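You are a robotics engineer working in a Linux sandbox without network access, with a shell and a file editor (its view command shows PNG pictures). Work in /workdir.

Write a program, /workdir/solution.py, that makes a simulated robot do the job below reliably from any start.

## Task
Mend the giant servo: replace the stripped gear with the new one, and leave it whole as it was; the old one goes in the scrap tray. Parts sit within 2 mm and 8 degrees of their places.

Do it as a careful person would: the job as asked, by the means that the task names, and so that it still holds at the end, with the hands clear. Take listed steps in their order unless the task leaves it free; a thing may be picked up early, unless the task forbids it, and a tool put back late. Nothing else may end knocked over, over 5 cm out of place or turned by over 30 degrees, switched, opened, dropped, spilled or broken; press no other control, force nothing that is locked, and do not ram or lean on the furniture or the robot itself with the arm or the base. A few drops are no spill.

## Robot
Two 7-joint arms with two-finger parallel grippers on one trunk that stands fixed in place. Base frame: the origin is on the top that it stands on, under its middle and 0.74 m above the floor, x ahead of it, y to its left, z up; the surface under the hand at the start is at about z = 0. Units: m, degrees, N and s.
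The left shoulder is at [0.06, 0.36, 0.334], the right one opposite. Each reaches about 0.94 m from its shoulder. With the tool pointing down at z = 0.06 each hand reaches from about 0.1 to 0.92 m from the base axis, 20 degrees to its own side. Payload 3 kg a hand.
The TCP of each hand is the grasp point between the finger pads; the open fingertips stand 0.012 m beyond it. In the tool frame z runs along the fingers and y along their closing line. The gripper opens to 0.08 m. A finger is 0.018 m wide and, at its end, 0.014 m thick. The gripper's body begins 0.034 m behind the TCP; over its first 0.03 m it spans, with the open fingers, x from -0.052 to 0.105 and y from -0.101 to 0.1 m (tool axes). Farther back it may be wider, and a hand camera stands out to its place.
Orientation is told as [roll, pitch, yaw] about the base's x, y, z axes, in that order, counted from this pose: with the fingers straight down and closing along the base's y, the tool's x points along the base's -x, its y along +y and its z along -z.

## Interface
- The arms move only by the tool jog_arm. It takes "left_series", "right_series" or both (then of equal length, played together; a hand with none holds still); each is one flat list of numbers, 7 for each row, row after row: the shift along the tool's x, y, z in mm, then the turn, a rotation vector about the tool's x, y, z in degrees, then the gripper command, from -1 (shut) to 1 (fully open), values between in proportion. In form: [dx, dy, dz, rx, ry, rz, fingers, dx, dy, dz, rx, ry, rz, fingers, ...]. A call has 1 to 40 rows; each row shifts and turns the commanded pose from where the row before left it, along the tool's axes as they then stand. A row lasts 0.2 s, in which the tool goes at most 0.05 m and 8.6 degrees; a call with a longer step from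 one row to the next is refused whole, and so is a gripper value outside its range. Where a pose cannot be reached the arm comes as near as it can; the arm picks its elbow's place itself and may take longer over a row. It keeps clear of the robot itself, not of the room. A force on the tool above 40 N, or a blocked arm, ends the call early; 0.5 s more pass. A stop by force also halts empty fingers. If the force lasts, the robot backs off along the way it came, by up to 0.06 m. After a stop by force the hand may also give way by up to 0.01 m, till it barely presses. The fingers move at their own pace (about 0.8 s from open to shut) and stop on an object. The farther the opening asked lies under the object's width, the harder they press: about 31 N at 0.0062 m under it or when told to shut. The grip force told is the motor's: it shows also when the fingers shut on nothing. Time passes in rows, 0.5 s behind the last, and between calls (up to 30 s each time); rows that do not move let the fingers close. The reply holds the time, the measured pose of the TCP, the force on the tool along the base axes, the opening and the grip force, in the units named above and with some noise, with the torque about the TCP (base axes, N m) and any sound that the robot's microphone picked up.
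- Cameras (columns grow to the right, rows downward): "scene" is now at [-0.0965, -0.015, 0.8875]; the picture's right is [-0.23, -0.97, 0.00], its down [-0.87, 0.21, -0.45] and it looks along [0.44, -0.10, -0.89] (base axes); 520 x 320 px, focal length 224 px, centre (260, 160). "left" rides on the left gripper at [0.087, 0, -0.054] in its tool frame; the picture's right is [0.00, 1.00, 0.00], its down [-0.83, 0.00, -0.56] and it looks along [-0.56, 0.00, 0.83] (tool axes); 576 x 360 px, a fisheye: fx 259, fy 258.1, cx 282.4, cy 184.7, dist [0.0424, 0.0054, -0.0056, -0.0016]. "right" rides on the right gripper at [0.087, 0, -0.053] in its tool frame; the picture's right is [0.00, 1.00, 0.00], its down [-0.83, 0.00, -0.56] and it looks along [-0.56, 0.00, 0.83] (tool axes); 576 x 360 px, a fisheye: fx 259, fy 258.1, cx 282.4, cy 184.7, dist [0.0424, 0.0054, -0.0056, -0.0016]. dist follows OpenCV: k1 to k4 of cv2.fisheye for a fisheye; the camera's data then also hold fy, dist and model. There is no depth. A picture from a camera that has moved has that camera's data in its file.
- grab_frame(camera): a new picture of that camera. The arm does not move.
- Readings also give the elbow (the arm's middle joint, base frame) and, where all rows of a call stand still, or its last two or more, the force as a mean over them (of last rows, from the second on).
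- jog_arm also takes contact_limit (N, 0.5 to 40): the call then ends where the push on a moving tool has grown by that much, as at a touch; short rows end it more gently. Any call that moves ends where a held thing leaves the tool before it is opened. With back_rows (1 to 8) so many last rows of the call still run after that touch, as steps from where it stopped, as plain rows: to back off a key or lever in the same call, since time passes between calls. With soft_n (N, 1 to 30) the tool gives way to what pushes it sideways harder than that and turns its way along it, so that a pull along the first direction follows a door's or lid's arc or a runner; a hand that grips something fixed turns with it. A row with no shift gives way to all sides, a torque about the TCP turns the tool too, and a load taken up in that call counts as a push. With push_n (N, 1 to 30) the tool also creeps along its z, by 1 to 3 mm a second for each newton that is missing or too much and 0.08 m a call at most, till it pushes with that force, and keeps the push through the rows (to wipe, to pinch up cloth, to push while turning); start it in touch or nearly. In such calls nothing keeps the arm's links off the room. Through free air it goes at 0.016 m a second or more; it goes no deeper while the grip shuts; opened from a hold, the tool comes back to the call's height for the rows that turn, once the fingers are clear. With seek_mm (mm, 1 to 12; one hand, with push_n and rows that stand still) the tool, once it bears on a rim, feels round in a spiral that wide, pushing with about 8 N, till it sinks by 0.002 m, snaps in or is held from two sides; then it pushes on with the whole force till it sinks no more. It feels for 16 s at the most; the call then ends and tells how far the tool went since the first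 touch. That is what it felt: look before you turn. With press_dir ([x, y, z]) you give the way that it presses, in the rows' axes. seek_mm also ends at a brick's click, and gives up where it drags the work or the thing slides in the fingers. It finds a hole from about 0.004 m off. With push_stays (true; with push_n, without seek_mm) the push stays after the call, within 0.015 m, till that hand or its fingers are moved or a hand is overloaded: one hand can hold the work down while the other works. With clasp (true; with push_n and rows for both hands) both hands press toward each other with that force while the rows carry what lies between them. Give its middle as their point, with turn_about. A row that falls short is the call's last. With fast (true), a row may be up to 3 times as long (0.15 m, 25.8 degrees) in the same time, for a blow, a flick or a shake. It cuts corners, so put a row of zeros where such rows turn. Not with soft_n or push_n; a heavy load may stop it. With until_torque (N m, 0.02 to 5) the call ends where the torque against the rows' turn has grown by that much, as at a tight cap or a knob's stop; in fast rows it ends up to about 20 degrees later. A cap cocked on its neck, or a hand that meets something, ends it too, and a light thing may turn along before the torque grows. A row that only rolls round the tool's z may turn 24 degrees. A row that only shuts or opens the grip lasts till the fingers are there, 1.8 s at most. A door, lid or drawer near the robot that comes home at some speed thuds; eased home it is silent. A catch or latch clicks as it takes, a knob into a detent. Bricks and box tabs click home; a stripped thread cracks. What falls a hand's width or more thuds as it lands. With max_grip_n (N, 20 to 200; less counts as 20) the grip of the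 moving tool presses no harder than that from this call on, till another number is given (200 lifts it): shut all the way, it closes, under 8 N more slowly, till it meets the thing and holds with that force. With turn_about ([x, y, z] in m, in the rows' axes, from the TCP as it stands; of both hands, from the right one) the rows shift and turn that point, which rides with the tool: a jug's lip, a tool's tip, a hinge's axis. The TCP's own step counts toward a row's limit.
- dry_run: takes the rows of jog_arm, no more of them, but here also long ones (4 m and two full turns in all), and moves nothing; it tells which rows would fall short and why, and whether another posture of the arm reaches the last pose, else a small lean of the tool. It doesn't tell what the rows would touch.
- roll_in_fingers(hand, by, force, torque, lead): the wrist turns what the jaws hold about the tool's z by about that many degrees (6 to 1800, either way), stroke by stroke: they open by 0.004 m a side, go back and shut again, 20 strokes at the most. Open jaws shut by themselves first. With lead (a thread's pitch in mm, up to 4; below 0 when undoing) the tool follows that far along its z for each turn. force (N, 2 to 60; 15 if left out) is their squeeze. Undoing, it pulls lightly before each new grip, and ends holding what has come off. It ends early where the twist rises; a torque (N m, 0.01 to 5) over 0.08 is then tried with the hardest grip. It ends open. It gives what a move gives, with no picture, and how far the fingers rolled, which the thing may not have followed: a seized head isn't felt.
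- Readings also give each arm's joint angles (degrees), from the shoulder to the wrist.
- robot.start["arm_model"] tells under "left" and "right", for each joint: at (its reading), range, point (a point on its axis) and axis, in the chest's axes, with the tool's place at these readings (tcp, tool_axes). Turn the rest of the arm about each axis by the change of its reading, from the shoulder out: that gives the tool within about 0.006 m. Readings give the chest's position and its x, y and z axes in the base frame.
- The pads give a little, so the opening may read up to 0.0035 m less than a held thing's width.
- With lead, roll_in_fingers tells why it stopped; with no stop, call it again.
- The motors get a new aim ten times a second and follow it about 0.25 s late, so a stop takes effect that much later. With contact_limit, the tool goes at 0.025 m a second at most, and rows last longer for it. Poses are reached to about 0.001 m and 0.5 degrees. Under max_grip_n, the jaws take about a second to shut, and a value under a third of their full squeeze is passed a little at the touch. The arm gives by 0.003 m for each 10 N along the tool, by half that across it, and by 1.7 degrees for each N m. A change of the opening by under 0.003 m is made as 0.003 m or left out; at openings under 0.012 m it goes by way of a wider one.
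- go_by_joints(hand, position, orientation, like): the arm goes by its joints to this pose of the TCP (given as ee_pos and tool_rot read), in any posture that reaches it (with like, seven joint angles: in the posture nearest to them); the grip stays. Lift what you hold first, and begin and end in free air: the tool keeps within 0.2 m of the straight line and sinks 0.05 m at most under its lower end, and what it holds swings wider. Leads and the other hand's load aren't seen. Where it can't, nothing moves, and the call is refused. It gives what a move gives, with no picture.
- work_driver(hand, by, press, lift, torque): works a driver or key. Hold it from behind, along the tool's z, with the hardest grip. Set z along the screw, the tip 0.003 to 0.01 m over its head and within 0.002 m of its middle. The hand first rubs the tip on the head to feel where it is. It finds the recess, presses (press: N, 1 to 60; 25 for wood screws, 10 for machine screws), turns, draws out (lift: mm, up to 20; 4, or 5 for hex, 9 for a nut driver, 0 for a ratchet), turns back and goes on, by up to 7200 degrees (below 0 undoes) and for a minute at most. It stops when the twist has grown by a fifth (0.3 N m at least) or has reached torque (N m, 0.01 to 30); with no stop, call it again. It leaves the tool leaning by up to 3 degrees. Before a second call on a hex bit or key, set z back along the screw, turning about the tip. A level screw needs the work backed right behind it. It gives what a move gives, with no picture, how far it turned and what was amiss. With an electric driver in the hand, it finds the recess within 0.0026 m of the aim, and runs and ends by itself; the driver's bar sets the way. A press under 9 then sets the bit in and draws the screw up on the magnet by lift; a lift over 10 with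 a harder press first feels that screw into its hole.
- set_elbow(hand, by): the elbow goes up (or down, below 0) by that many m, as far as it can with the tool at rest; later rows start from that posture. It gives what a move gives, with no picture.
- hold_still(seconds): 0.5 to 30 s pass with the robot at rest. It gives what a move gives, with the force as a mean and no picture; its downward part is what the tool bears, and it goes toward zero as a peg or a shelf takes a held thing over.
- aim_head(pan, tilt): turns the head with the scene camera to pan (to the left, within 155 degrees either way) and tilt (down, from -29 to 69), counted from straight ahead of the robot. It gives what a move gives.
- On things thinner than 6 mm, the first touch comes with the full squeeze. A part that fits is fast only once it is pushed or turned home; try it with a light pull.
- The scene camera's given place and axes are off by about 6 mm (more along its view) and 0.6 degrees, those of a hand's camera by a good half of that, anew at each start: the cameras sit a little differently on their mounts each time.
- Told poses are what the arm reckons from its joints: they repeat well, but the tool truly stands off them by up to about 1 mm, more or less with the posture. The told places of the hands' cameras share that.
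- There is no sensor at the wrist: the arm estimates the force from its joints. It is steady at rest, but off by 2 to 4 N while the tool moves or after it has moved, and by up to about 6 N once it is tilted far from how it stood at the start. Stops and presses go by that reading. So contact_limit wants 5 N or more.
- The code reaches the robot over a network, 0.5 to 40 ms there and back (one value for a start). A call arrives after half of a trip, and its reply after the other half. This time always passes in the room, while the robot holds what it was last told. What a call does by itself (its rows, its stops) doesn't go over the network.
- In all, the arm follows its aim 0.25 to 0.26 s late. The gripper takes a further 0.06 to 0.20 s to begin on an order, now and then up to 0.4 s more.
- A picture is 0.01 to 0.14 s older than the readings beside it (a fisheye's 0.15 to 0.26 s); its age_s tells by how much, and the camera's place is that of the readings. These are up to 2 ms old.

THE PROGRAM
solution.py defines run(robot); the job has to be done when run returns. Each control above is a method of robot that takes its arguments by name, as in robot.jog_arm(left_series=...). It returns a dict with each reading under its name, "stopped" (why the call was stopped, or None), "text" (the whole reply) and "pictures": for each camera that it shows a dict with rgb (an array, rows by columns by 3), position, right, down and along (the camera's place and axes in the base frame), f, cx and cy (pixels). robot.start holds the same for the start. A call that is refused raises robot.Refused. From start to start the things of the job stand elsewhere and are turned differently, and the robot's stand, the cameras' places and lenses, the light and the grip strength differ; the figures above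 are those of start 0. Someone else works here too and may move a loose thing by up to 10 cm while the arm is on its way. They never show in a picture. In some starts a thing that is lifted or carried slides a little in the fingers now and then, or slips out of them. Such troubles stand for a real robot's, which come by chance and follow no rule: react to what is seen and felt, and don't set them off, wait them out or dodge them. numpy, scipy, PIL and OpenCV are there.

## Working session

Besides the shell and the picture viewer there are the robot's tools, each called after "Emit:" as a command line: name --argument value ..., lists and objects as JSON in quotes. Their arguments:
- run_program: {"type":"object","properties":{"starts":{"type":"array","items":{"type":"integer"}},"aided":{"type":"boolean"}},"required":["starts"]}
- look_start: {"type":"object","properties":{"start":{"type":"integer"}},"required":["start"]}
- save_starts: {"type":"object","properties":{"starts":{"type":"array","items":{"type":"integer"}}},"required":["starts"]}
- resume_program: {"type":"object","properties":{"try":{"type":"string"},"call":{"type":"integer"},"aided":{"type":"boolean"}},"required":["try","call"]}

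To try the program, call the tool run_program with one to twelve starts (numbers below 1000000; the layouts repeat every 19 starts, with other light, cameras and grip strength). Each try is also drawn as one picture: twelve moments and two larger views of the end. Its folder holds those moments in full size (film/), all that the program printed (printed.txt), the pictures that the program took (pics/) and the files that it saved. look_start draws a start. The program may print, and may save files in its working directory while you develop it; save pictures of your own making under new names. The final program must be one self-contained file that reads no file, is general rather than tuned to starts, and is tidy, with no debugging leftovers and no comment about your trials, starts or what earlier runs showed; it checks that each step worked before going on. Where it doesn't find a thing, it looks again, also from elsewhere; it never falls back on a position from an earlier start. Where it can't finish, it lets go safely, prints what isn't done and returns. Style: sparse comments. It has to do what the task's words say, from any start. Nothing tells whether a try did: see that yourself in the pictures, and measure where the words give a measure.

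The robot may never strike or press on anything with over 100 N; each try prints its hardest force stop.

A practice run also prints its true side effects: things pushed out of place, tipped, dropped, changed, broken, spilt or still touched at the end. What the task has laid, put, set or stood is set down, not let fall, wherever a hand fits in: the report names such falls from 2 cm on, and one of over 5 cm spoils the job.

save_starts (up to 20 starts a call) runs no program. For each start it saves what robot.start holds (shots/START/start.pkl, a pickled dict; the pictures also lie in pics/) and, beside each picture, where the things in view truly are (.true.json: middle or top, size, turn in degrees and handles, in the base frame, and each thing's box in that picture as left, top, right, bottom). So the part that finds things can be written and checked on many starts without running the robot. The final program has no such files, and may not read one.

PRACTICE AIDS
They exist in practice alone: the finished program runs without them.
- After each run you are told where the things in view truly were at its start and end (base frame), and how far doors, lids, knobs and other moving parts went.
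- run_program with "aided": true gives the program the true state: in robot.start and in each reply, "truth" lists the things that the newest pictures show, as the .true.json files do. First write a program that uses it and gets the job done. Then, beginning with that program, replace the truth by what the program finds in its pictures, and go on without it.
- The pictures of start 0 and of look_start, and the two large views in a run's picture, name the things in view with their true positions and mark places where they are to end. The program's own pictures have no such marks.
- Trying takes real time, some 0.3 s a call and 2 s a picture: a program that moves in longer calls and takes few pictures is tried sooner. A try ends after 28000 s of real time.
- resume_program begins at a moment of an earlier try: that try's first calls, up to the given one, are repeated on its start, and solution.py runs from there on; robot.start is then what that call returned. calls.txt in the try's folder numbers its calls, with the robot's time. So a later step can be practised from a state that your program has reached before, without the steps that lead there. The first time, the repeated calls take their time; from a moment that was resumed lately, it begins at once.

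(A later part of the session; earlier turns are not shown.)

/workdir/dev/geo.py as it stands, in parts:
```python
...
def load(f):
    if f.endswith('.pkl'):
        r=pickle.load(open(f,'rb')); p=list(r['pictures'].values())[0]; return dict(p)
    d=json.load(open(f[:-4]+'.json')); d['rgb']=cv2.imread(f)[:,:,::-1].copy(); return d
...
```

View /tmp/m1.png

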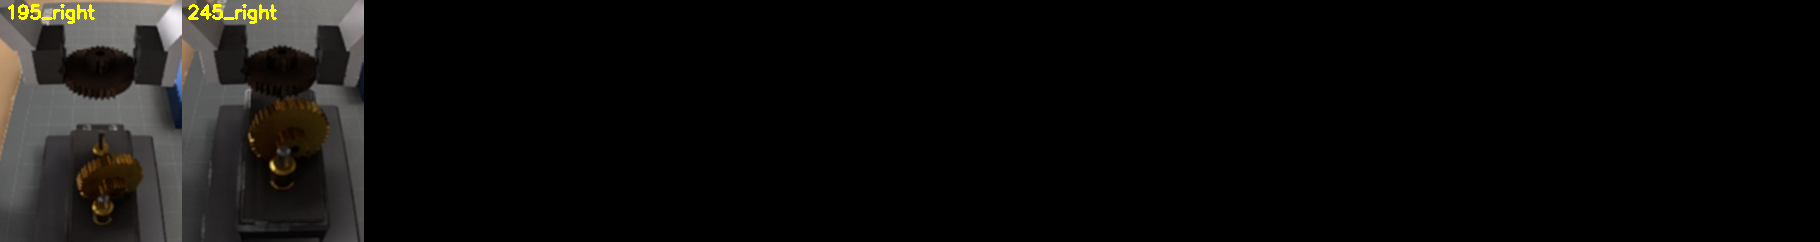

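```bash
cd /workdir; ls; ls dev runs; cat dev/base.py; cat dev/vis.py; cat dev/geo.py
```

```text
dev
pics
runs
shots
solution.py
start0
dev:
base.py
cal0.npy
cal0.py
cal1.py
geo.py
kin.py
mont.py
t1.py
vis.py

runs:
002_start0
003_start0
004_start0
005_start0
006_start0
007_start0
008_start0
009_start0
010_start0
011_start0
import numpy as np, cv2, pickle
from scipy.spatial.transform import Rotation as Rot
np.set_printoptions(precision=4,suppress=True,linewidth=200)
R0=np.diag([-1.,1,-1])
def rot(rpy): return Rot.from_euler('xyz',rpy,degrees=True).as_matrix()@R0
class Arm:
    def __init__(s,robot,side):
        s.r=robot; s.side=side; s.last=robot.start; s.g=1.0
        s.cp=s.p; s.cR=s.R
    @property
    def p(s): return np.array(s.last[s.side+'_ee_pos'])
    @property
    def R(s): return rot(s.last[s.side+'_tool_rot'])
    def rows(s,p,R,step=0.04,ang=8):
        p0,R0_=s.cp,s.cR
        rv=Rot.from_matrix(R0_.T@R).as_rotvec()
        n=max(1,int(np.ceil(max(np.linalg.norm(p-p0)/step,np.degrees(np.linalg.norm(rv))/ang))))
        out=[];Rc=R0_
        for i in range(n):
            out+=list(Rc.T@(p-p0)/n*1000)+list(np.degrees(rv)/n)+[s.g]
            Rc=Rc@Rot.from_rotvec(rv/n).as_matrix()
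        s.cp,s.cR=p,R
        return [float(v) for v in out]
    def show(s,tag):
        L=s.last
        extra=[l for l in L['text'].split('\n') if not l.startswith(('left_','right_','chest','head','clock','right joints','left joints'))]
        print(tag,'t',L['clock'],'p',s.p*1000,'e',(s.p-s.cp)*1000,L[s.side+'_tool_rot'],'F',L[s.side+'_wrist_force'],'T',L[s.side+'_wrist_torque'],'w',L[s.side+'_gripper_width'],L[s.side+'_grip_force'],L['stopped'],extra)
    def go(s,p,rpy=None,step=0.04,still=2,**k):
        R=s.cR if rpy is None else rot(rpy)
        s.last=s.r.jog_arm(**{s.side+'_series':s.rows(np.array(p,float),R,step)+[0,0,0,0,0,0,s.g]*still},**k)
        s.show('go')
        if s.last['stopped']: s.cp=s.p; s.cR=s.R
        return s.last
    def by(s,d,**k): return s.go(s.cp+np.array(d),**k)
    def width(s,w,**k): s.grip(w/0.04-1,**k)
    def grip(s,g,**k):
        s.g=g
        s.last=s.r.jog_arm(**{s.side+'_series':[0,0,0,0,0,0,g]},**k)
        s.show('grip')
    def hold(s,t=0.5):
        s.last=s.r.hold_still(seconds=t); s.show('hold')
    def snap(s,name,cam=None):
        r=s.r.grab_frame(camera=cam or s.side)
        r['arm']={k:v for k,v in s.last.items() if k not in('pictures',)}
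        pickle.dump(r,open(name+'.pkl','wb'))
        return r
    def truth(s,r=None):
        for t in (r or s.last).get('truth',[]):
            if any(k in t['name'] for k in('gear','wheel')): print('   ',{k:v for k,v in t.items() if k!='box'})
    def turn(s,rv):
        R=Rot.from_rotvec(np.radians(rv)).as_matrix()@s.cR
        s.last=s.r.jog_arm(**{s.side+'_series':s.rows(s.cp,R)+[0,0,0,0,0,0,s.g]*2}); s.show('turn %s'%rv)
import numpy as np, cv2
from scipy.spatial.transform import Rotation
from scipy.optimize import least_squares

def turn_z(deg):
    return Rotation.from_euler('z',deg,degrees=True).as_matrix()

class View:
    def __init__(self,pic,mount=np.zeros(6)):
        self.rgb=np.asarray(pic['rgb'],np.float32)
        u,_,vt=np.linalg.svd(np.array([pic['right'],pic['down'],pic['along']],float).T)
        self.told=np.array(pic['position'],float),u@vt
        self.f=np.array([pic['f'],pic.get('fy',pic['f'])],float)
        self.centre=np.array([pic['cx'],pic['cy']],float)
        self.dist=np.array(pic['dist'],float) if pic.get('model')=='fisheye' else None
        self.mount(mount)
    def mount(self,m):
        pos,axes=self.told
        self.pos=pos+axes@m[:3]
        self.axes=axes@Rotation.from_rotvec(m[3:]).as_matrix()
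        return self
    def _bend(self,a):
        k,s=self.dist,a*a
        return 1+s*(k[0]+s*(k[1]+s*(k[2]+s*k[3])))
    def project(self,pts):
        q=(np.asarray(pts,float)-self.pos)@self.axes
        if self.dist is None:
            return self.centre+self.f*q[...,:2]/np.maximum(q[...,2:],1e-6)
        r=np.linalg.norm(q[...,:2],axis=-1,keepdims=True)+1e-12
        a=np.minimum(np.arctan2(r,q[...,2:]),1.6)
        return self.centre+self.f*q[...,:2]/r*a*self._bend(a)
    def sample(self,uv,img=None,how=cv2.INTER_LINEAR):
        uv=np.asarray(uv,np.float32)
        return cv2.remap(self.rgb if img is None else img,uv[...,0],uv[...,1],how)

def ring(r,z,n=60,at=(0,0)):
    a=(np.arange(n)+.5)*2*np.pi/n
    out=np.stack([np.cos(a),np.sin(a),0*a],1)
    return out*r+[at[0],at[1],z],np.stack([-out[:,1],out[:,0],0*a],1),out

def drum(eye,r,z0,z1,n=60,at=(0,0)):
    top,t,out=ring(r,z1,n,at)
    facing=np.sum((eye-top)*out,1)>0
    top[facing,2]=z0
    return top,t

def block(eye,hx,hy,z0,z1,step=.003,trim=.002):
    P,T=[],[]
    c=np.array([[hx,-hy],[hx,hy],[-hx,hy],[-hx,-hy]])
    nrm=np.array([[1,0],[0,1],[-1,0],[0,-1]])
    face=np.sum((eye[:2]-c)*nrm,1)>0
    def line(a,b):
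        L=np.linalg.norm(b-a);n=max(2,int(round(L/step)))
        s=np.linspace(trim/L,1-trim/L,n)[:,None]
        P.append(a+s*(b-a));T.append(np.tile((b-a)/L,(n,1)))
    for i in range(4):
        j=(i+1)%4
        z=z0 if face[i] else z1
        line(np.r_[c[i],z],np.r_[c[j],z])
        if face[i]!=face[j]:
            line(np.r_[c[j],z],np.r_[c[j],z1 if face[i] else z0])
    return np.vstack(P),np.vstack(T)

def redness(c):
    return np.clip(((c[...,0]-c[...,1])/(c[...,0]+c[...,1]+12)-.12)/.25,0,1)
def blueness(c):
    return np.clip(((c[...,2]-c[...,0])/(c[...,2]+c[...,0]+12)-.08)/.25,0,1)

def find_edges(view,P,T,reach,cue=None):
    uv=view.project(P)
    t=view.project(P+1e-4*T)-uv
    t/=np.linalg.norm(t,axis=1,keepdims=True)+1e-12
    n=np.stack([-t[:,1],t[:,0]],1)
    s=np.arange(-reach-2.5,reach+2.6,.5)
    line=uv[:,None]+s[None,:,None]*n[:,None]
    prof=sum(view.sample(line+k*t[:,None],how=cv2.INTER_CUBIC) for k in(-1,0,1))/3
    g=np.linalg.norm(prof[:,2:]-prof[:,:-2],axis=2)[:,3:-3]
    light=(prof[:,8:]+prof[:,:-8]).mean(2)/2
    score=np.minimum(g/(light+20),.25)
    if cue is not None:
        c=cue(prof)
        score=np.sqrt(score)*np.clip(c[:,:-8]-c[:,8:],0,1)*.5
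    s=s[4:-4]
    peak=(g[:,1:-1]>=g[:,:-2])&(g[:,1:-1]>g[:,2:])
    merit=score[:,1:-1]*peak*np.exp(-.5*(s[1:-1]/(reach*.8))**2)
    k=merit.argmax(1)+1;i=np.arange(len(P))
    a,b,c=g[i,k-1],g[i,k],g[i,k+1]
    off=s[k]+.25*np.clip((a-c)/np.minimum(a-2*b+c,-1e-6),-1,1)
    w=np.clip(merit[i,k-1]/.1,0,1)
    h,wd=view.rgb.shape[:2]
    w*=(uv[:,0]>4)&(uv[:,0]<wd-5)&(uv[:,1]>4)&(uv[:,1]<h-5)
    return uv+off[:,None]*n,n,w
import numpy as np, cv2, json, pickle
from scipy.spatial.transform import Rotation as Rot
from scipy.optimize import least_squares
np.set_printoptions(precision=4,suppress=True,linewidth=200)
def load(f):
    if f.endswith('.pkl'):
        r=pickle.load(open(f,'rb')); p=list(r['pictures'].values())[0]; return dict(p)
    d=json.load(open(f[:-4]+'.json')); d['rgb']=cv2.imread(f)[:,:,::-1].copy(); return d
def pose(p,cal=np.zeros(6)):
    R=np.array([p['right'],p['down'],p['along']],float).T
    u,_,vt=np.linalg.svd(R);R=u@vt
    return np.array(p['position'])+R@cal[:3], R@Rot.from_rotvec(cal[3:]).as_matrix()
def proj(p,X,cal=np.zeros(6)):
    c,R=pose(p,cal); q=(np.asarray(X,float)-c)@R
    r=np.hypot(q[...,0],q[...,1])+1e-12; th=np.arctan2(r,q[...,2]); k=p['dist']; t2=th*th
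    d=th*(1+t2*(k[0]+t2*(k[1]+t2*(k[2]+t2*k[3]))))/r
    return np.stack([p['cx']+p['f']*d*q[...,0],p['cy']+p['fy']*d*q[...,1]],-1)
def ray(p,uv,cal=np.zeros(6)):
    c,R=pose(p,cal); uv=np.asarray(uv,float)
    x=(uv[...,0]-p['cx'])/p['f'];y=(uv[...,1]-p['cy'])/p['fy'];d=np.hypot(x,y)+1e-12;th=d.copy();k=p['dist']
    for _ in range(8):
        t2=th*th; th=d/(1+t2*(k[0]+t2*(k[1]+t2*(k[2]+t2*k[3]))))
    v=np.stack([np.sin(th)*x/d,np.sin(th)*y/d,np.cos(th)],-1)
    return c,v@R.T
def ortho(p,origin,ex,ey,w,h,res,cal=np.zeros(6),grid=0.01,gamma=1):
    u=np.arange(-w/2,w/2,res);v=np.arange(h/2,-h/2,-res);U,V=np.meshgrid(u,v)
    X=np.array(origin)+U[...,None]*np.array(ex)+V[...,None]*np.array(ey)
    uv=proj(p,X,cal).astype(np.float32)
    im=cv2.remap(p['rgb'][:,:,::-1],uv[...,0],uv[...,1],cv2.INTER_CUBIC)
    im=(255*(im/255.)**gamma).astype(np.uint8)
    if grid:
        ou=np.dot(origin,ex);ov=np.dot(origin,ey);o=im.copy()
        for g in np.arange(np.ceil((ou-w/2)/grid),(ou+w/2)/grid):
            x=int(round((g*grid-ou+w/2)/res));cv2.line(o,(x,0),(x,im.shape[0]),(0,255,0),1);cv2.putText(im,'%d'%round(g*grid*1000),(x+2,12),0,0.4,(0,255,255))
        for g in np.arange(np.ceil((ov-h/2)/grid),(ov+h/2)/grid):
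            y=int(round((ov+h/2-g*grid)/res));cv2.line(o,(0,y),(im.shape[1],y),(0,255,0),1);cv2.putText(im,'%d'%round(g*grid*1000),(2,y-2),0,0.4,(0,255,255))
        im=cv2.addWeighted(im,0.75,o,0.25,0)
    return im
def circ(c,r,n=72):
    a=np.linspace(0,2*np.pi,n,endpoint=False);return np.array(c)+r*np.stack([np.cos(a),np.sin(a),0*a],-1)
```

```bash
cd /workdir; cat dev/cal1.py; cat dev/mont.py; cat dev/kin.py; cat solution.py | tail -60
```

```text
from vis import *
from geo import load
np.set_printoptions(precision=3,suppress=True,linewidth=200)
V=[View(load('../runs/005_start0/s%d.pkl'%i)) for i in range(10)]
names='tx ty tz rx ry rz x y yaw wr wz0 wx hx hy cz0 cz1 px py pz'.split()
x=np.array([0,0,0,0,0,0,275,10,90,16,108,-19,37,17.5,69,97,65,40,27],float)
def model(x,v,eye):
    R=turn_z(x[8]);o=np.array([x[6],x[7],0])/1000;m=x/1000
    out=[]
    for (P,T),cue in ((drum(eye,m[9],m[10],.114,at=(m[11],0)),redness),(block(eye,m[12],m[13],m[14],m[15],step=.0031),blueness),(block(eye,m[16],m[17],.015,m[18],step=.0052,trim=.005),None)):
        out.append((P@R.T+o,T@R.T,cue))
    return out
x0=x.copy()
sig=np.array([3,3,3,6,6,6,50,50,10,1,2,1,1,1,1,1,1,1,3.])
for reach in (14,8,4,2.5,2):
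    obs=[]
    for v in V:
        v.mount(x[:6]/1000);eye=turn_z(x[8]).T@(v.pos-[x[6]/1000,x[7]/1000,0])
        obs.append((eye,[find_edges(v,P,T,reach,c) for P,T,c in model(x,v,eye)]))
    def res(x,split=False):
        r=[]
        for v,(eye,o) in zip(V,obs):
            v.mount(x[:6]/1000)
            for k,((P,T,c),(uv,n,w)) in enumerate(zip(model(x,v,eye),o)):
                e=np.sum((v.project(P)-uv)*n,1)
                r.append(e[w>.4] if split else e*w*(1 if k<2 else .3*(reach<8)))
        return r if split else np.concatenate(r+[(x-x0)/sig*.5])
    s=least_squares(res,x,loss='cauchy',f_scale=reach/6);x=s.x
print(dict(zip(names,x.round(2).tolist())))
for i,e in enumerate(res(x,True)): print(i//3,len(e),round(np.median(e),2),round(np.median(abs(e)),2),end=' | ' if i%3<2 else '\n')
np.save('cal0.npy',x[:6]/1000)
ims=[]
for v,(eye,o) in list(zip(V,obs))[1::2]+[(V[2],obs[2])]:
    im=cv2.resize(v.rgb[:,:,::-1].astype(np.uint8),None,fx=2,fy=2,interpolation=cv2.INTER_CUBIC)
    for (P,T,c),(uv,n,w) in zip(model(x,v,eye),o):
        for q,ww in zip(v.project(P),w): cv2.circle(im,tuple(((q+.5)*2).astype(int).tolist()),1,(0,255,0) if ww>.4 else (0,0,255),-1)
    ims.append(im[0:520,260:860])
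cv2.imwrite('/tmp/m1.png',np.vstack([np.hstack(ims[:3]),np.hstack(ims[3:])]))
import sys,cv2,numpy as np
def mont(files,out,cols=2,scale=1.5,crop=None,rot=False):
    ims=[]
    for f in files:
        im=cv2.imread(f)
        if crop: im=im[crop[1]:crop[3],crop[0]:crop[2]]
        if rot: im=im[::-1,::-1]
        im=cv2.resize(im,None,fx=scale,fy=scale,interpolation=cv2.INTER_CUBIC)
        cv2.putText(im,f.split('/')[-1][:-4],(5,18),0,0.6,(0,255,255),2)
        ims.append(im)
    h=max(i.shape[0] for i in ims);w=max(i.shape[1] for i in ims)
    rows=(len(ims)+cols-1)//cols
    W=np.zeros((rows*h,cols*w,3),np.uint8)
    for k,i in enumerate(ims): W[k//cols*h:k//cols*h+i.shape[0],k%cols*w:k%cols*w+i.shape[1]]=i
    cv2.imwrite(out,W)
if __name__=='__main__':
    import argparse
    a=argparse.ArgumentParser();a.add_argument('files',nargs='+');a.add_argument('-o',default='/tmp/m.png');a.add_argument('-c',type=int,default=2);a.add_argument('-s',type=float,default=1.5);a.add_argument('--crop',type=int,nargs=4);a.add_argument('-r',action='store_true')
    a=a.parse_args();mont(a.files,a.o,a.c,a.s,a.crop,a.r)
from geo import *
S=pickle.load(open('../shots/0/start.pkl','rb'))
R0=np.diag([-1.,1,-1])
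def rot(rpy): return Rot.from_euler('xyz',rpy,degrees=True).as_matrix()@R0
def fk(side,q):
    m=S['arm_model'][side];R=np.eye(3);t=np.zeros(3)
    for a,p,at,qi in zip(m['axis'],m['point'],m['at'],q):
        Ri=Rot.from_rotvec(np.array(a)*np.radians(qi-at)).as_matrix()
        t=t+R@(np.array(p)-Ri@np.array(p));R=R@Ri
    return R@np.array(m['tcp'])+t+[0,0,0.334],R@np.array(m['tool_axes']).T
def ik(side,p,R,q0=None):
    m=S['arm_model'][side];q0=np.array(m['at'] if q0 is None else q0);lo,hi=np.array(m['range']).T
    def f(q):
        a,b=fk(side,q);return np.r_[(a-p)*1000,np.degrees(Rot.from_matrix(R.T@b).as_rotvec())*3,(q-q0)*0.002]
    s=least_squares(f,q0,bounds=(lo,hi));return s.x,np.linalg.norm(s.fun[:6])
if __name__=='__main__':
  np.set_printoptions(precision=0)
  for sx,sy in [(.275,.01),(.275,.11),(.225,.06),(.225,.11),(.225,.01)]:
    print('servo',sx,sy)
    for name,side,p,o in [('L hold','left',[sx,sy+.06,.068],(0,-45,-90)),('R hold','right',[sx,sy-.06,.068],(0,-45,90)),('L work','left',[sx,sy+.02,.14],(0,0,-90)),('L pull','left',[sx,sy,.13],(0,-15,-90)),('R work','right',[sx,sy-.02,.14],(0,0,90)),('R new','right',[sx-.02,sy-.15,.14],(0,0,90)),('R new lo','right',[sx-.02,sy-.15,.035],(0,0,90)),('L new','left',[sx-.02,sy-.15,.035],(0,0,-90)),('R tray','right',[sx+.08,sy-.25,.14],(0,0,90)),('L tray','left',[sx+.08,sy-.25,.035],(0,0,-90))]:
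        q,e=ik(side,np.array(p),rot(o));print('  ',name,q,round(e,2))
def rot(rpy): return Rot.from_euler('xyz',rpy,degrees=True).as_matrix()@R0
class Arm:
    def __init__(s,robot,side):
        s.r=robot; s.side=side; s.last=robot.start; s.g=1.0
        s.cp=s.p; s.cR=s.R
    @property
    def p(s): return np.array(s.last[s.side+'_ee_pos'])
    @property
    def R(s): return rot(s.last[s.side+'_tool_rot'])
    def rows(s,p,R,step=0.04,ang=8):
        p0,R0_=s.cp,s.cR
        rv=Rot.from_matrix(R0_.T@R).as_rotvec()
        n=max(1,int(np.ceil(max(np.linalg.norm(p-p0)/step,np.degrees(np.linalg.norm(rv))/ang))))
        out=[];Rc=R0_
        for i in range(n):
            out+=list(Rc.T@(p-p0)/n*1000)+list(np.degrees(rv)/n)+[s.g]
            Rc=Rc@Rot.from_rotvec(rv/n).as_matrix()
        s.cp,s.cR=p,R
        return [float(v) for v in out]
    def show(s,tag):
        L=s.last
        extra=[l for l in L['text'].split('\n') if not l.startswith(('left_','right_','chest','head','clock','right joints','left joints'))]
        print(tag,'t',L['clock'],'p',s.p*1000,'e',(s.p-s.cp)*1000,L[s.side+'_tool_rot'],'F',L[s.side+'_wrist_force'],'T',L[s.side+'_wrist_torque'],'w',L[s.side+'_gripper_width'],L[s.side+'_grip_force'],L['stopped'],extra)
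    def go(s,p,rpy=None,step=0.04,still=2,**k):
        R=s.cR if rpy is None else rot(rpy)
        s.last=s.r.jog_arm(**{s.side+'_series':s.rows(np.array(p,float),R,step)+[0,0,0,0,0,0,s.g]*still},**k)
        s.show('go')
        if s.last['stopped']: s.cp=s.p; s.cR=s.R
        return s.last
    def by(s,d,**k): return s.go(s.cp+np.array(d),**k)
    def width(s,w,**k): s.grip(w/0.04-1,**k)
    def grip(s,g,**k):
        s.g=g
        s.last=s.r.jog_arm(**{s.side+'_series':[0,0,0,0,0,0,g]},**k)
        s.show('grip')
    def hold(s,t=0.5):
        s.last=s.r.hold_still(seconds=t); s.show('hold')
    def snap(s,name,cam=None):
        r=s.r.grab_frame(camera=cam or s.side)
        r['arm']={k:v for k,v in s.last.items() if k not in('pictures',)}
        pickle.dump(r,open(name+'.pkl','wb'))
        return r
    def truth(s,r=None):
        for t in (r or s.last).get('truth',[]):
            if any(k in t['name'] for k in('gear','wheel')): print('   ',{k:v for k,v in t.items() if k!='box'})
    def turn(s,rv):
        R=Rot.from_rotvec(np.radians(rv)).as_matrix()@s.cR
        s.last=s.r.jog_arm(**{s.side+'_series':s.rows(s.cp,R)+[0,0,0,0,0,0,s.g]*2}); s.show('turn %s'%rv)
def run(robot):
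    a=Arm(robot,'right'); a.g=-1
    a.show=lambda t:None
    def tr(tag):
        r=a.snap('x')
        print(tag,a.last['clock'],a.p,[(t['name'],t['centre'],t['tilt']) for t in r['truth'] if t['name'] in('brass gear','stripped gear')],[l for l in a.last['text'].split('\n') if 'heard' in l])
    tr('start')
    for dx,dy,yaw in [(0,0,0),(0,0,4.5),(.7,0,0)]:
        x,y=0.2746+dx/1000,0.0289+dy/1000
        a.go([x,y,0.102],(0,0,90+yaw),step=0.01); tr('above')
        a.go([x,y,0.084],step=0.001,contact_limit=8,still=0); tr('down')
        a.go([x,y,0.106],step=0.005,still=0); tr('up')
```

```bash
cd /workdir; ls runs/008_start0 runs/009_start0 runs/009_start0/pics | head -120; python3 -c "
import json
print(json.dumps(json.load(open('shots/0/pics/000_scene.true.json')))[:3000])" 2>/dev/null || ls shots/0 shots/0/pics
```

```text
runs/008_start0:
b7.pkl
c4.pkl
c5.pkl
calls.txt
film
film.png
g0.pkl
g1.pkl
g2.pkl
g3.pkl
g4.pkl
g5.pkl
pics
printed.txt
solution.py

runs/009_start0:
b0.pkl
b1.pkl
b2.pkl
b3.pkl
b4.pkl
b5.pkl
b6.pkl
b7.pkl
calls.txt
film
film.png
o0.pkl
o1.pkl
o2.pkl
o3.pkl
o4.pkl
o5.pkl
o6.pkl
o7.pkl
pics
printed.txt
s0.pkl
s1.pkl
s2.pkl
s3.pkl
s4.pkl
solution.py

runs/009_start0/pics:
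140_right.json
140_right.png
142_right.json
142_right.png
144_right.json
144_right.png
146_right.json
146_right.png
149_right.json
149_right.png
152_right.json
152_right.png
155_right.json
155_right.png
158_right.json
158_right.png
162_right.json
162_right.png
164_right.json
164_right.png
167_right.json
167_right.png
169_right.json
169_right.png
171_right.json
171_right.png
175_right.json
175_right.png
178_right.json
178_right.png
180_right.json
180_right.png
185_right.json
185_right.png
187_right.json
187_right.png
189_right.json
189_right.png
191_right.json
191_right.png
193_right.json
193_right.png
{"time_s": 0.0, "things": [{"name": "new gear", "centre": [0.255, -0.14, 0.03], "size": [0.027, 0.027, 0.01], "yaw": -90.0, "tilt": 0, "foot_top_z": [0.025, 0.035], "box": [266, 172, 273, 179]}, {"name": "output gear", "centre": [0.275, -0.009, 0.096], "size": [0.027, 0.027, 0.022], "yaw": -90.0, "tilt": 0, "foot_top_z": [0.085, 0.107]}, {"name": "gear cover", "centre": [0.275, 0.01, 0.083], "size": [0.074, 0.035, 0.028], "yaw": -90.0, "tilt": 0, "foot_top_z": [0.069, 0.097], "box": [221, 166, 242, 180]}, {"name": "servo wheel", "centre": [0.275, -0.009, 0.107], "size": [0.032, 0.032, 0.013], "yaw": -90.0, "tilt": 0, "foot_top_z": [0.101, 0.114], "box": [231, 165, 240, 173]}, {"name": "scrap tray", "top": [0.355, -0.24, 0.019], "size": [0.084, 0.064], "yaw": -90.0}, {"name": "giant servo leaflet", "centre": [0.589, 0.096, 0.133], "size": [0.42, 0.193, 0.265], "yaw": -86.0, "tilt": 0, "foot_top_z": [0.0, 0.265], "box": [132, 63, 252, 152]}, {"name": "club t-shirt", "centre": [0.444, -0.465, 0.035], "corners": [[0.416, -0.565, 0.006], [0.546, -0.529, 0.008], [0.482, -0.38, 0.01], [0.335, -0.397, 0.004]], "top_z": 0.127, "own_corners": [[0.363, -0.461, 0.002], [0.439, -0.442,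 0.001], [0.46, -0.563, 0.001], [0.383, -0.392, 0.003]], "lies_open": 0.17, "neck": [0.535, -0.518, 0.002], "box": [306, 103, 347, 150]}, {"name": "scrap tray", "centre": [0.355, -0.24, 0.026], "size": [0.09, 0.07, 0.022], "yaw": -90.0, "tilt": 0, "foot_top_z": [0.015, 0.037], "box": [274, 141, 298, 160]}, {"name": "carbon arm", "centre": [0.658, -0.685, 0.213], "size": [0.115, 0.026, 0.005], "yaw": -176.0, "tilt": 0, "foot_top_z": [0.21, 0.215], "box": [368, 56, 376, 63]}]}
```

View /workdir/start0/pics/000_scene.png

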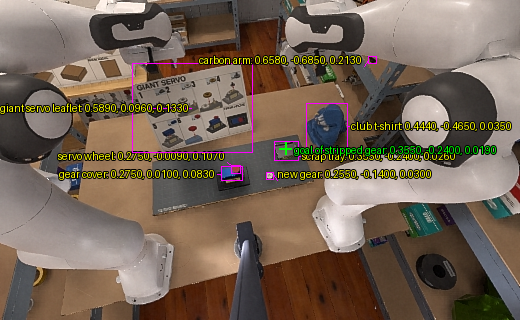

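```bash
cd /workdir; cat > dev/mpk.py <<'E'
import sys,pickle,cv2,numpy as np,argparse
a=argparse.ArgumentParser();a.add_argument('files',nargs='+');a.add_argument('-o',default='/tmp/m1.png');a.add_argument('-c',type=int,default=2);a.add_argument('-s',type=float,default=1);a.add_argument('--crop',type=int,nargs=4);a.add_argument('-g',type=float,default=1)
a=a.parse_args();ims=[]
for f in a.files:
    if f.endswith('.pkl'):
        r=pickle.load(open(f,'rb'));im=list(r['pictures'].values())[0]['rgb'][:,:,::-1]
    else: im=cv2.imread(f)
    if a.crop: im=im[a.crop[1]:a.crop[3],a.crop[0]:a.crop[2]]
    im=cv2.resize(im,None,fx=a.s,fy=a.s,interpolation=cv2.INTER_CUBIC);im=(255*(im/255.)**a.g).astype(np.uint8)
    cv2.putText(im,f.split('/')[-1][:-4],(5,18),0,0.6,(0,255,255),2);ims.append(im)
h=max(i.shape[0] for i in ims);w=max(i.shape[1] for i in ims);rows=(len(ims)+a.c-1)//a.c
W=np.zeros((rows*h,a.c*w,3),np.uint8)
for k,i in enumerate(ims): W[k//a.c*h:k//a.c*h+i.shape[0],k%a.c*w:k%a.c*w+i.shape[1]]=i
cv2.imwrite(a.o,W)
E
python3 dev/mpk.py runs/005_start0/s{0,1,2,3,4,5,6,7,8}.pkl -c 3 -o /tmp/m1.png; python3 dev/mpk.py runs/008_start0/{g0,g1,g2,g3,g4,g5,c4,c5,b7}.pkl -c 3 -o /tmp/m2.png
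python3 - <<'E'
import pickle,numpy as np
for d,ns in (('005',['s%d'%i for i in range(10)]),('008','g0 g1 g2 g3 g4 g5 c4 c5'.split()),('009',['o%d'%i for i in range(8)]+['b%d'%i for i in range(8)]+['s%d'%i for i in range(5)])):
    for n in ns:
        r=pickle.load(open(f'/workdir/runs/{d}_start0/{n}.pkl','rb'));a=r['arm']
        print(d,n,a['right_ee_pos'],a['right_tool_rot'],a['right_gripper_width'])
E
```

```text
005 s0 [0.3094, 0.0004, 0.2007] [0.1, 0.0, 0.1] 0.08
005 s1 [0.3095, 0.0002, 0.1402] [0.2, 0.0, 0.1] 0.08
005 s2 [0.2751, -0.0002, 0.1399] [0.2, -0.1, 0.1] 0.08
005 s3 [0.2753, -0.0598, 0.1406] [0.2, 0.0, 0.1] 0.08
005 s4 [0.2899, 0.0, 0.1401] [0.0, 0.0, 45.2] 0.08
005 s5 [0.275, 0.0305, 0.1399] [0.0, 0.2, 90.0] 0.08
005 s6 [0.2754, -0.0091, 0.1401] [0.0, -0.1, 90.1] 0.08
005 s7 [0.2749, -0.03, 0.1804] [0.0, -0.1, 90.1] 0.08
005 s8 [0.2598, 0.0003, 0.1397] [-0.1, 0.1, 135.0] 0.08
005 s9 [0.2505, 0.0002, 0.1396] [-0.2, 0.0, 179.9] 0.08
008 g0 [0.2747, 0.0096, 0.1246] [0.1, -0.1, 90.0] 0.08
008 g1 [0.2747, 0.0602, 0.1098] [0.1, -0.1, 90.0] 0.08
008 g2 [0.2749, 0.01, 0.1239] [-0.2, -0.3, 0.1] 0.08
008 g3 [0.3351, 0.0096, 0.0997] [0.1, -0.3, 0.1] 0.08
008 g4 [0.2901, 0.0102, 0.1345] [0.2, -35.4, -0.2] 0.08
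008 g5 [0.3005, 0.0104, 0.134] [0.1, -50.2, 0.0] 0.08
008 c4 [0.2745, 0.0099, 0.1399] [0.1, -0.1, 90.0] 0.0346
008 c5 [0.3556, 0.1299, 0.0378] [0.2, -0.1, 90.0] 0.0555
009 o0 [0.2744, -0.008, 0.1361] [-0.2, 0.0, 89.9] 0.0401
009 o1 [0.2741, -0.0087, 0.0977] [-0.2, 0.0, 89.9] 0.0401
009 o2 [0.2741, -0.0087, 0.0977] [-0.2, 0.0, 89.9] 0.0264
009 o3 [0.2745, -0.0084, 0.1104] [-0.2, 0.0, 89.9] 0.0264
009 o4 [0.2746, -0.0088, 0.1351] [-0.2, 0.0, 89.9] 0.0264
009 o5 [0.3298, -0.0995, 0.0351] [-0.2, 0.0, 89.9] 0.0264
009 o6 [0.3309, -0.0997, 0.028] [-0.2, 0.0, 89.9] 0.0405
009 o7 [0.3305, -0.0998, 0.053] [-0.2, 0.0, 89.9] 0.0405
009 b0 [0.2736, 0.0098, 0.1354] [-0.2, 0.0, 89.9] 0.0405
009 b1 [0.2737, 0.0099, 0.0918] [-0.2, 0.0, 89.9] 0.0405
009 b2 [0.2741, 0.01, 0.0918] [0.0, -0.1, 89.9] 0.0264
009 b3 [0.2731, 0.0103, 0.1038] [0.1, -0.1, 89.9] 0.0264
009 b4 [0.2733, 0.0098, 0.1351] [0.1, -0.1, 89.9] 0.0264
009 b5 [0.3298, -0.1446, 0.0349] [0.1, -0.1, 89.9] 0.0264
009 b6 [0.3293, -0.1447, 0.0279] [0.0, -0.1, 89.9] 0.0405
009 b7 [0.3297, -0.1447, 0.0526] [0.1, 0.0, 89.9] 0.0405
009 s0 [0.2738, 0.0286, 0.1345] [0.1, -0.1, 89.9] 0.0405
009 s1 [0.2746, 0.029, 0.0862] [0.1, -0.1, 89.9] 0.0405
009 s2 [0.2746, 0.0289, 0.0861] [0.1, -0.1, 89.9] 0.0264
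009 s3 [0.2744, 0.0293, 0.0986] [0.1, -0.1, 89.9] 0.0264
009 s4 [0.2741, 0.0289, 0.1348] [0.1, -0.1, 89.9] 0.0264
```

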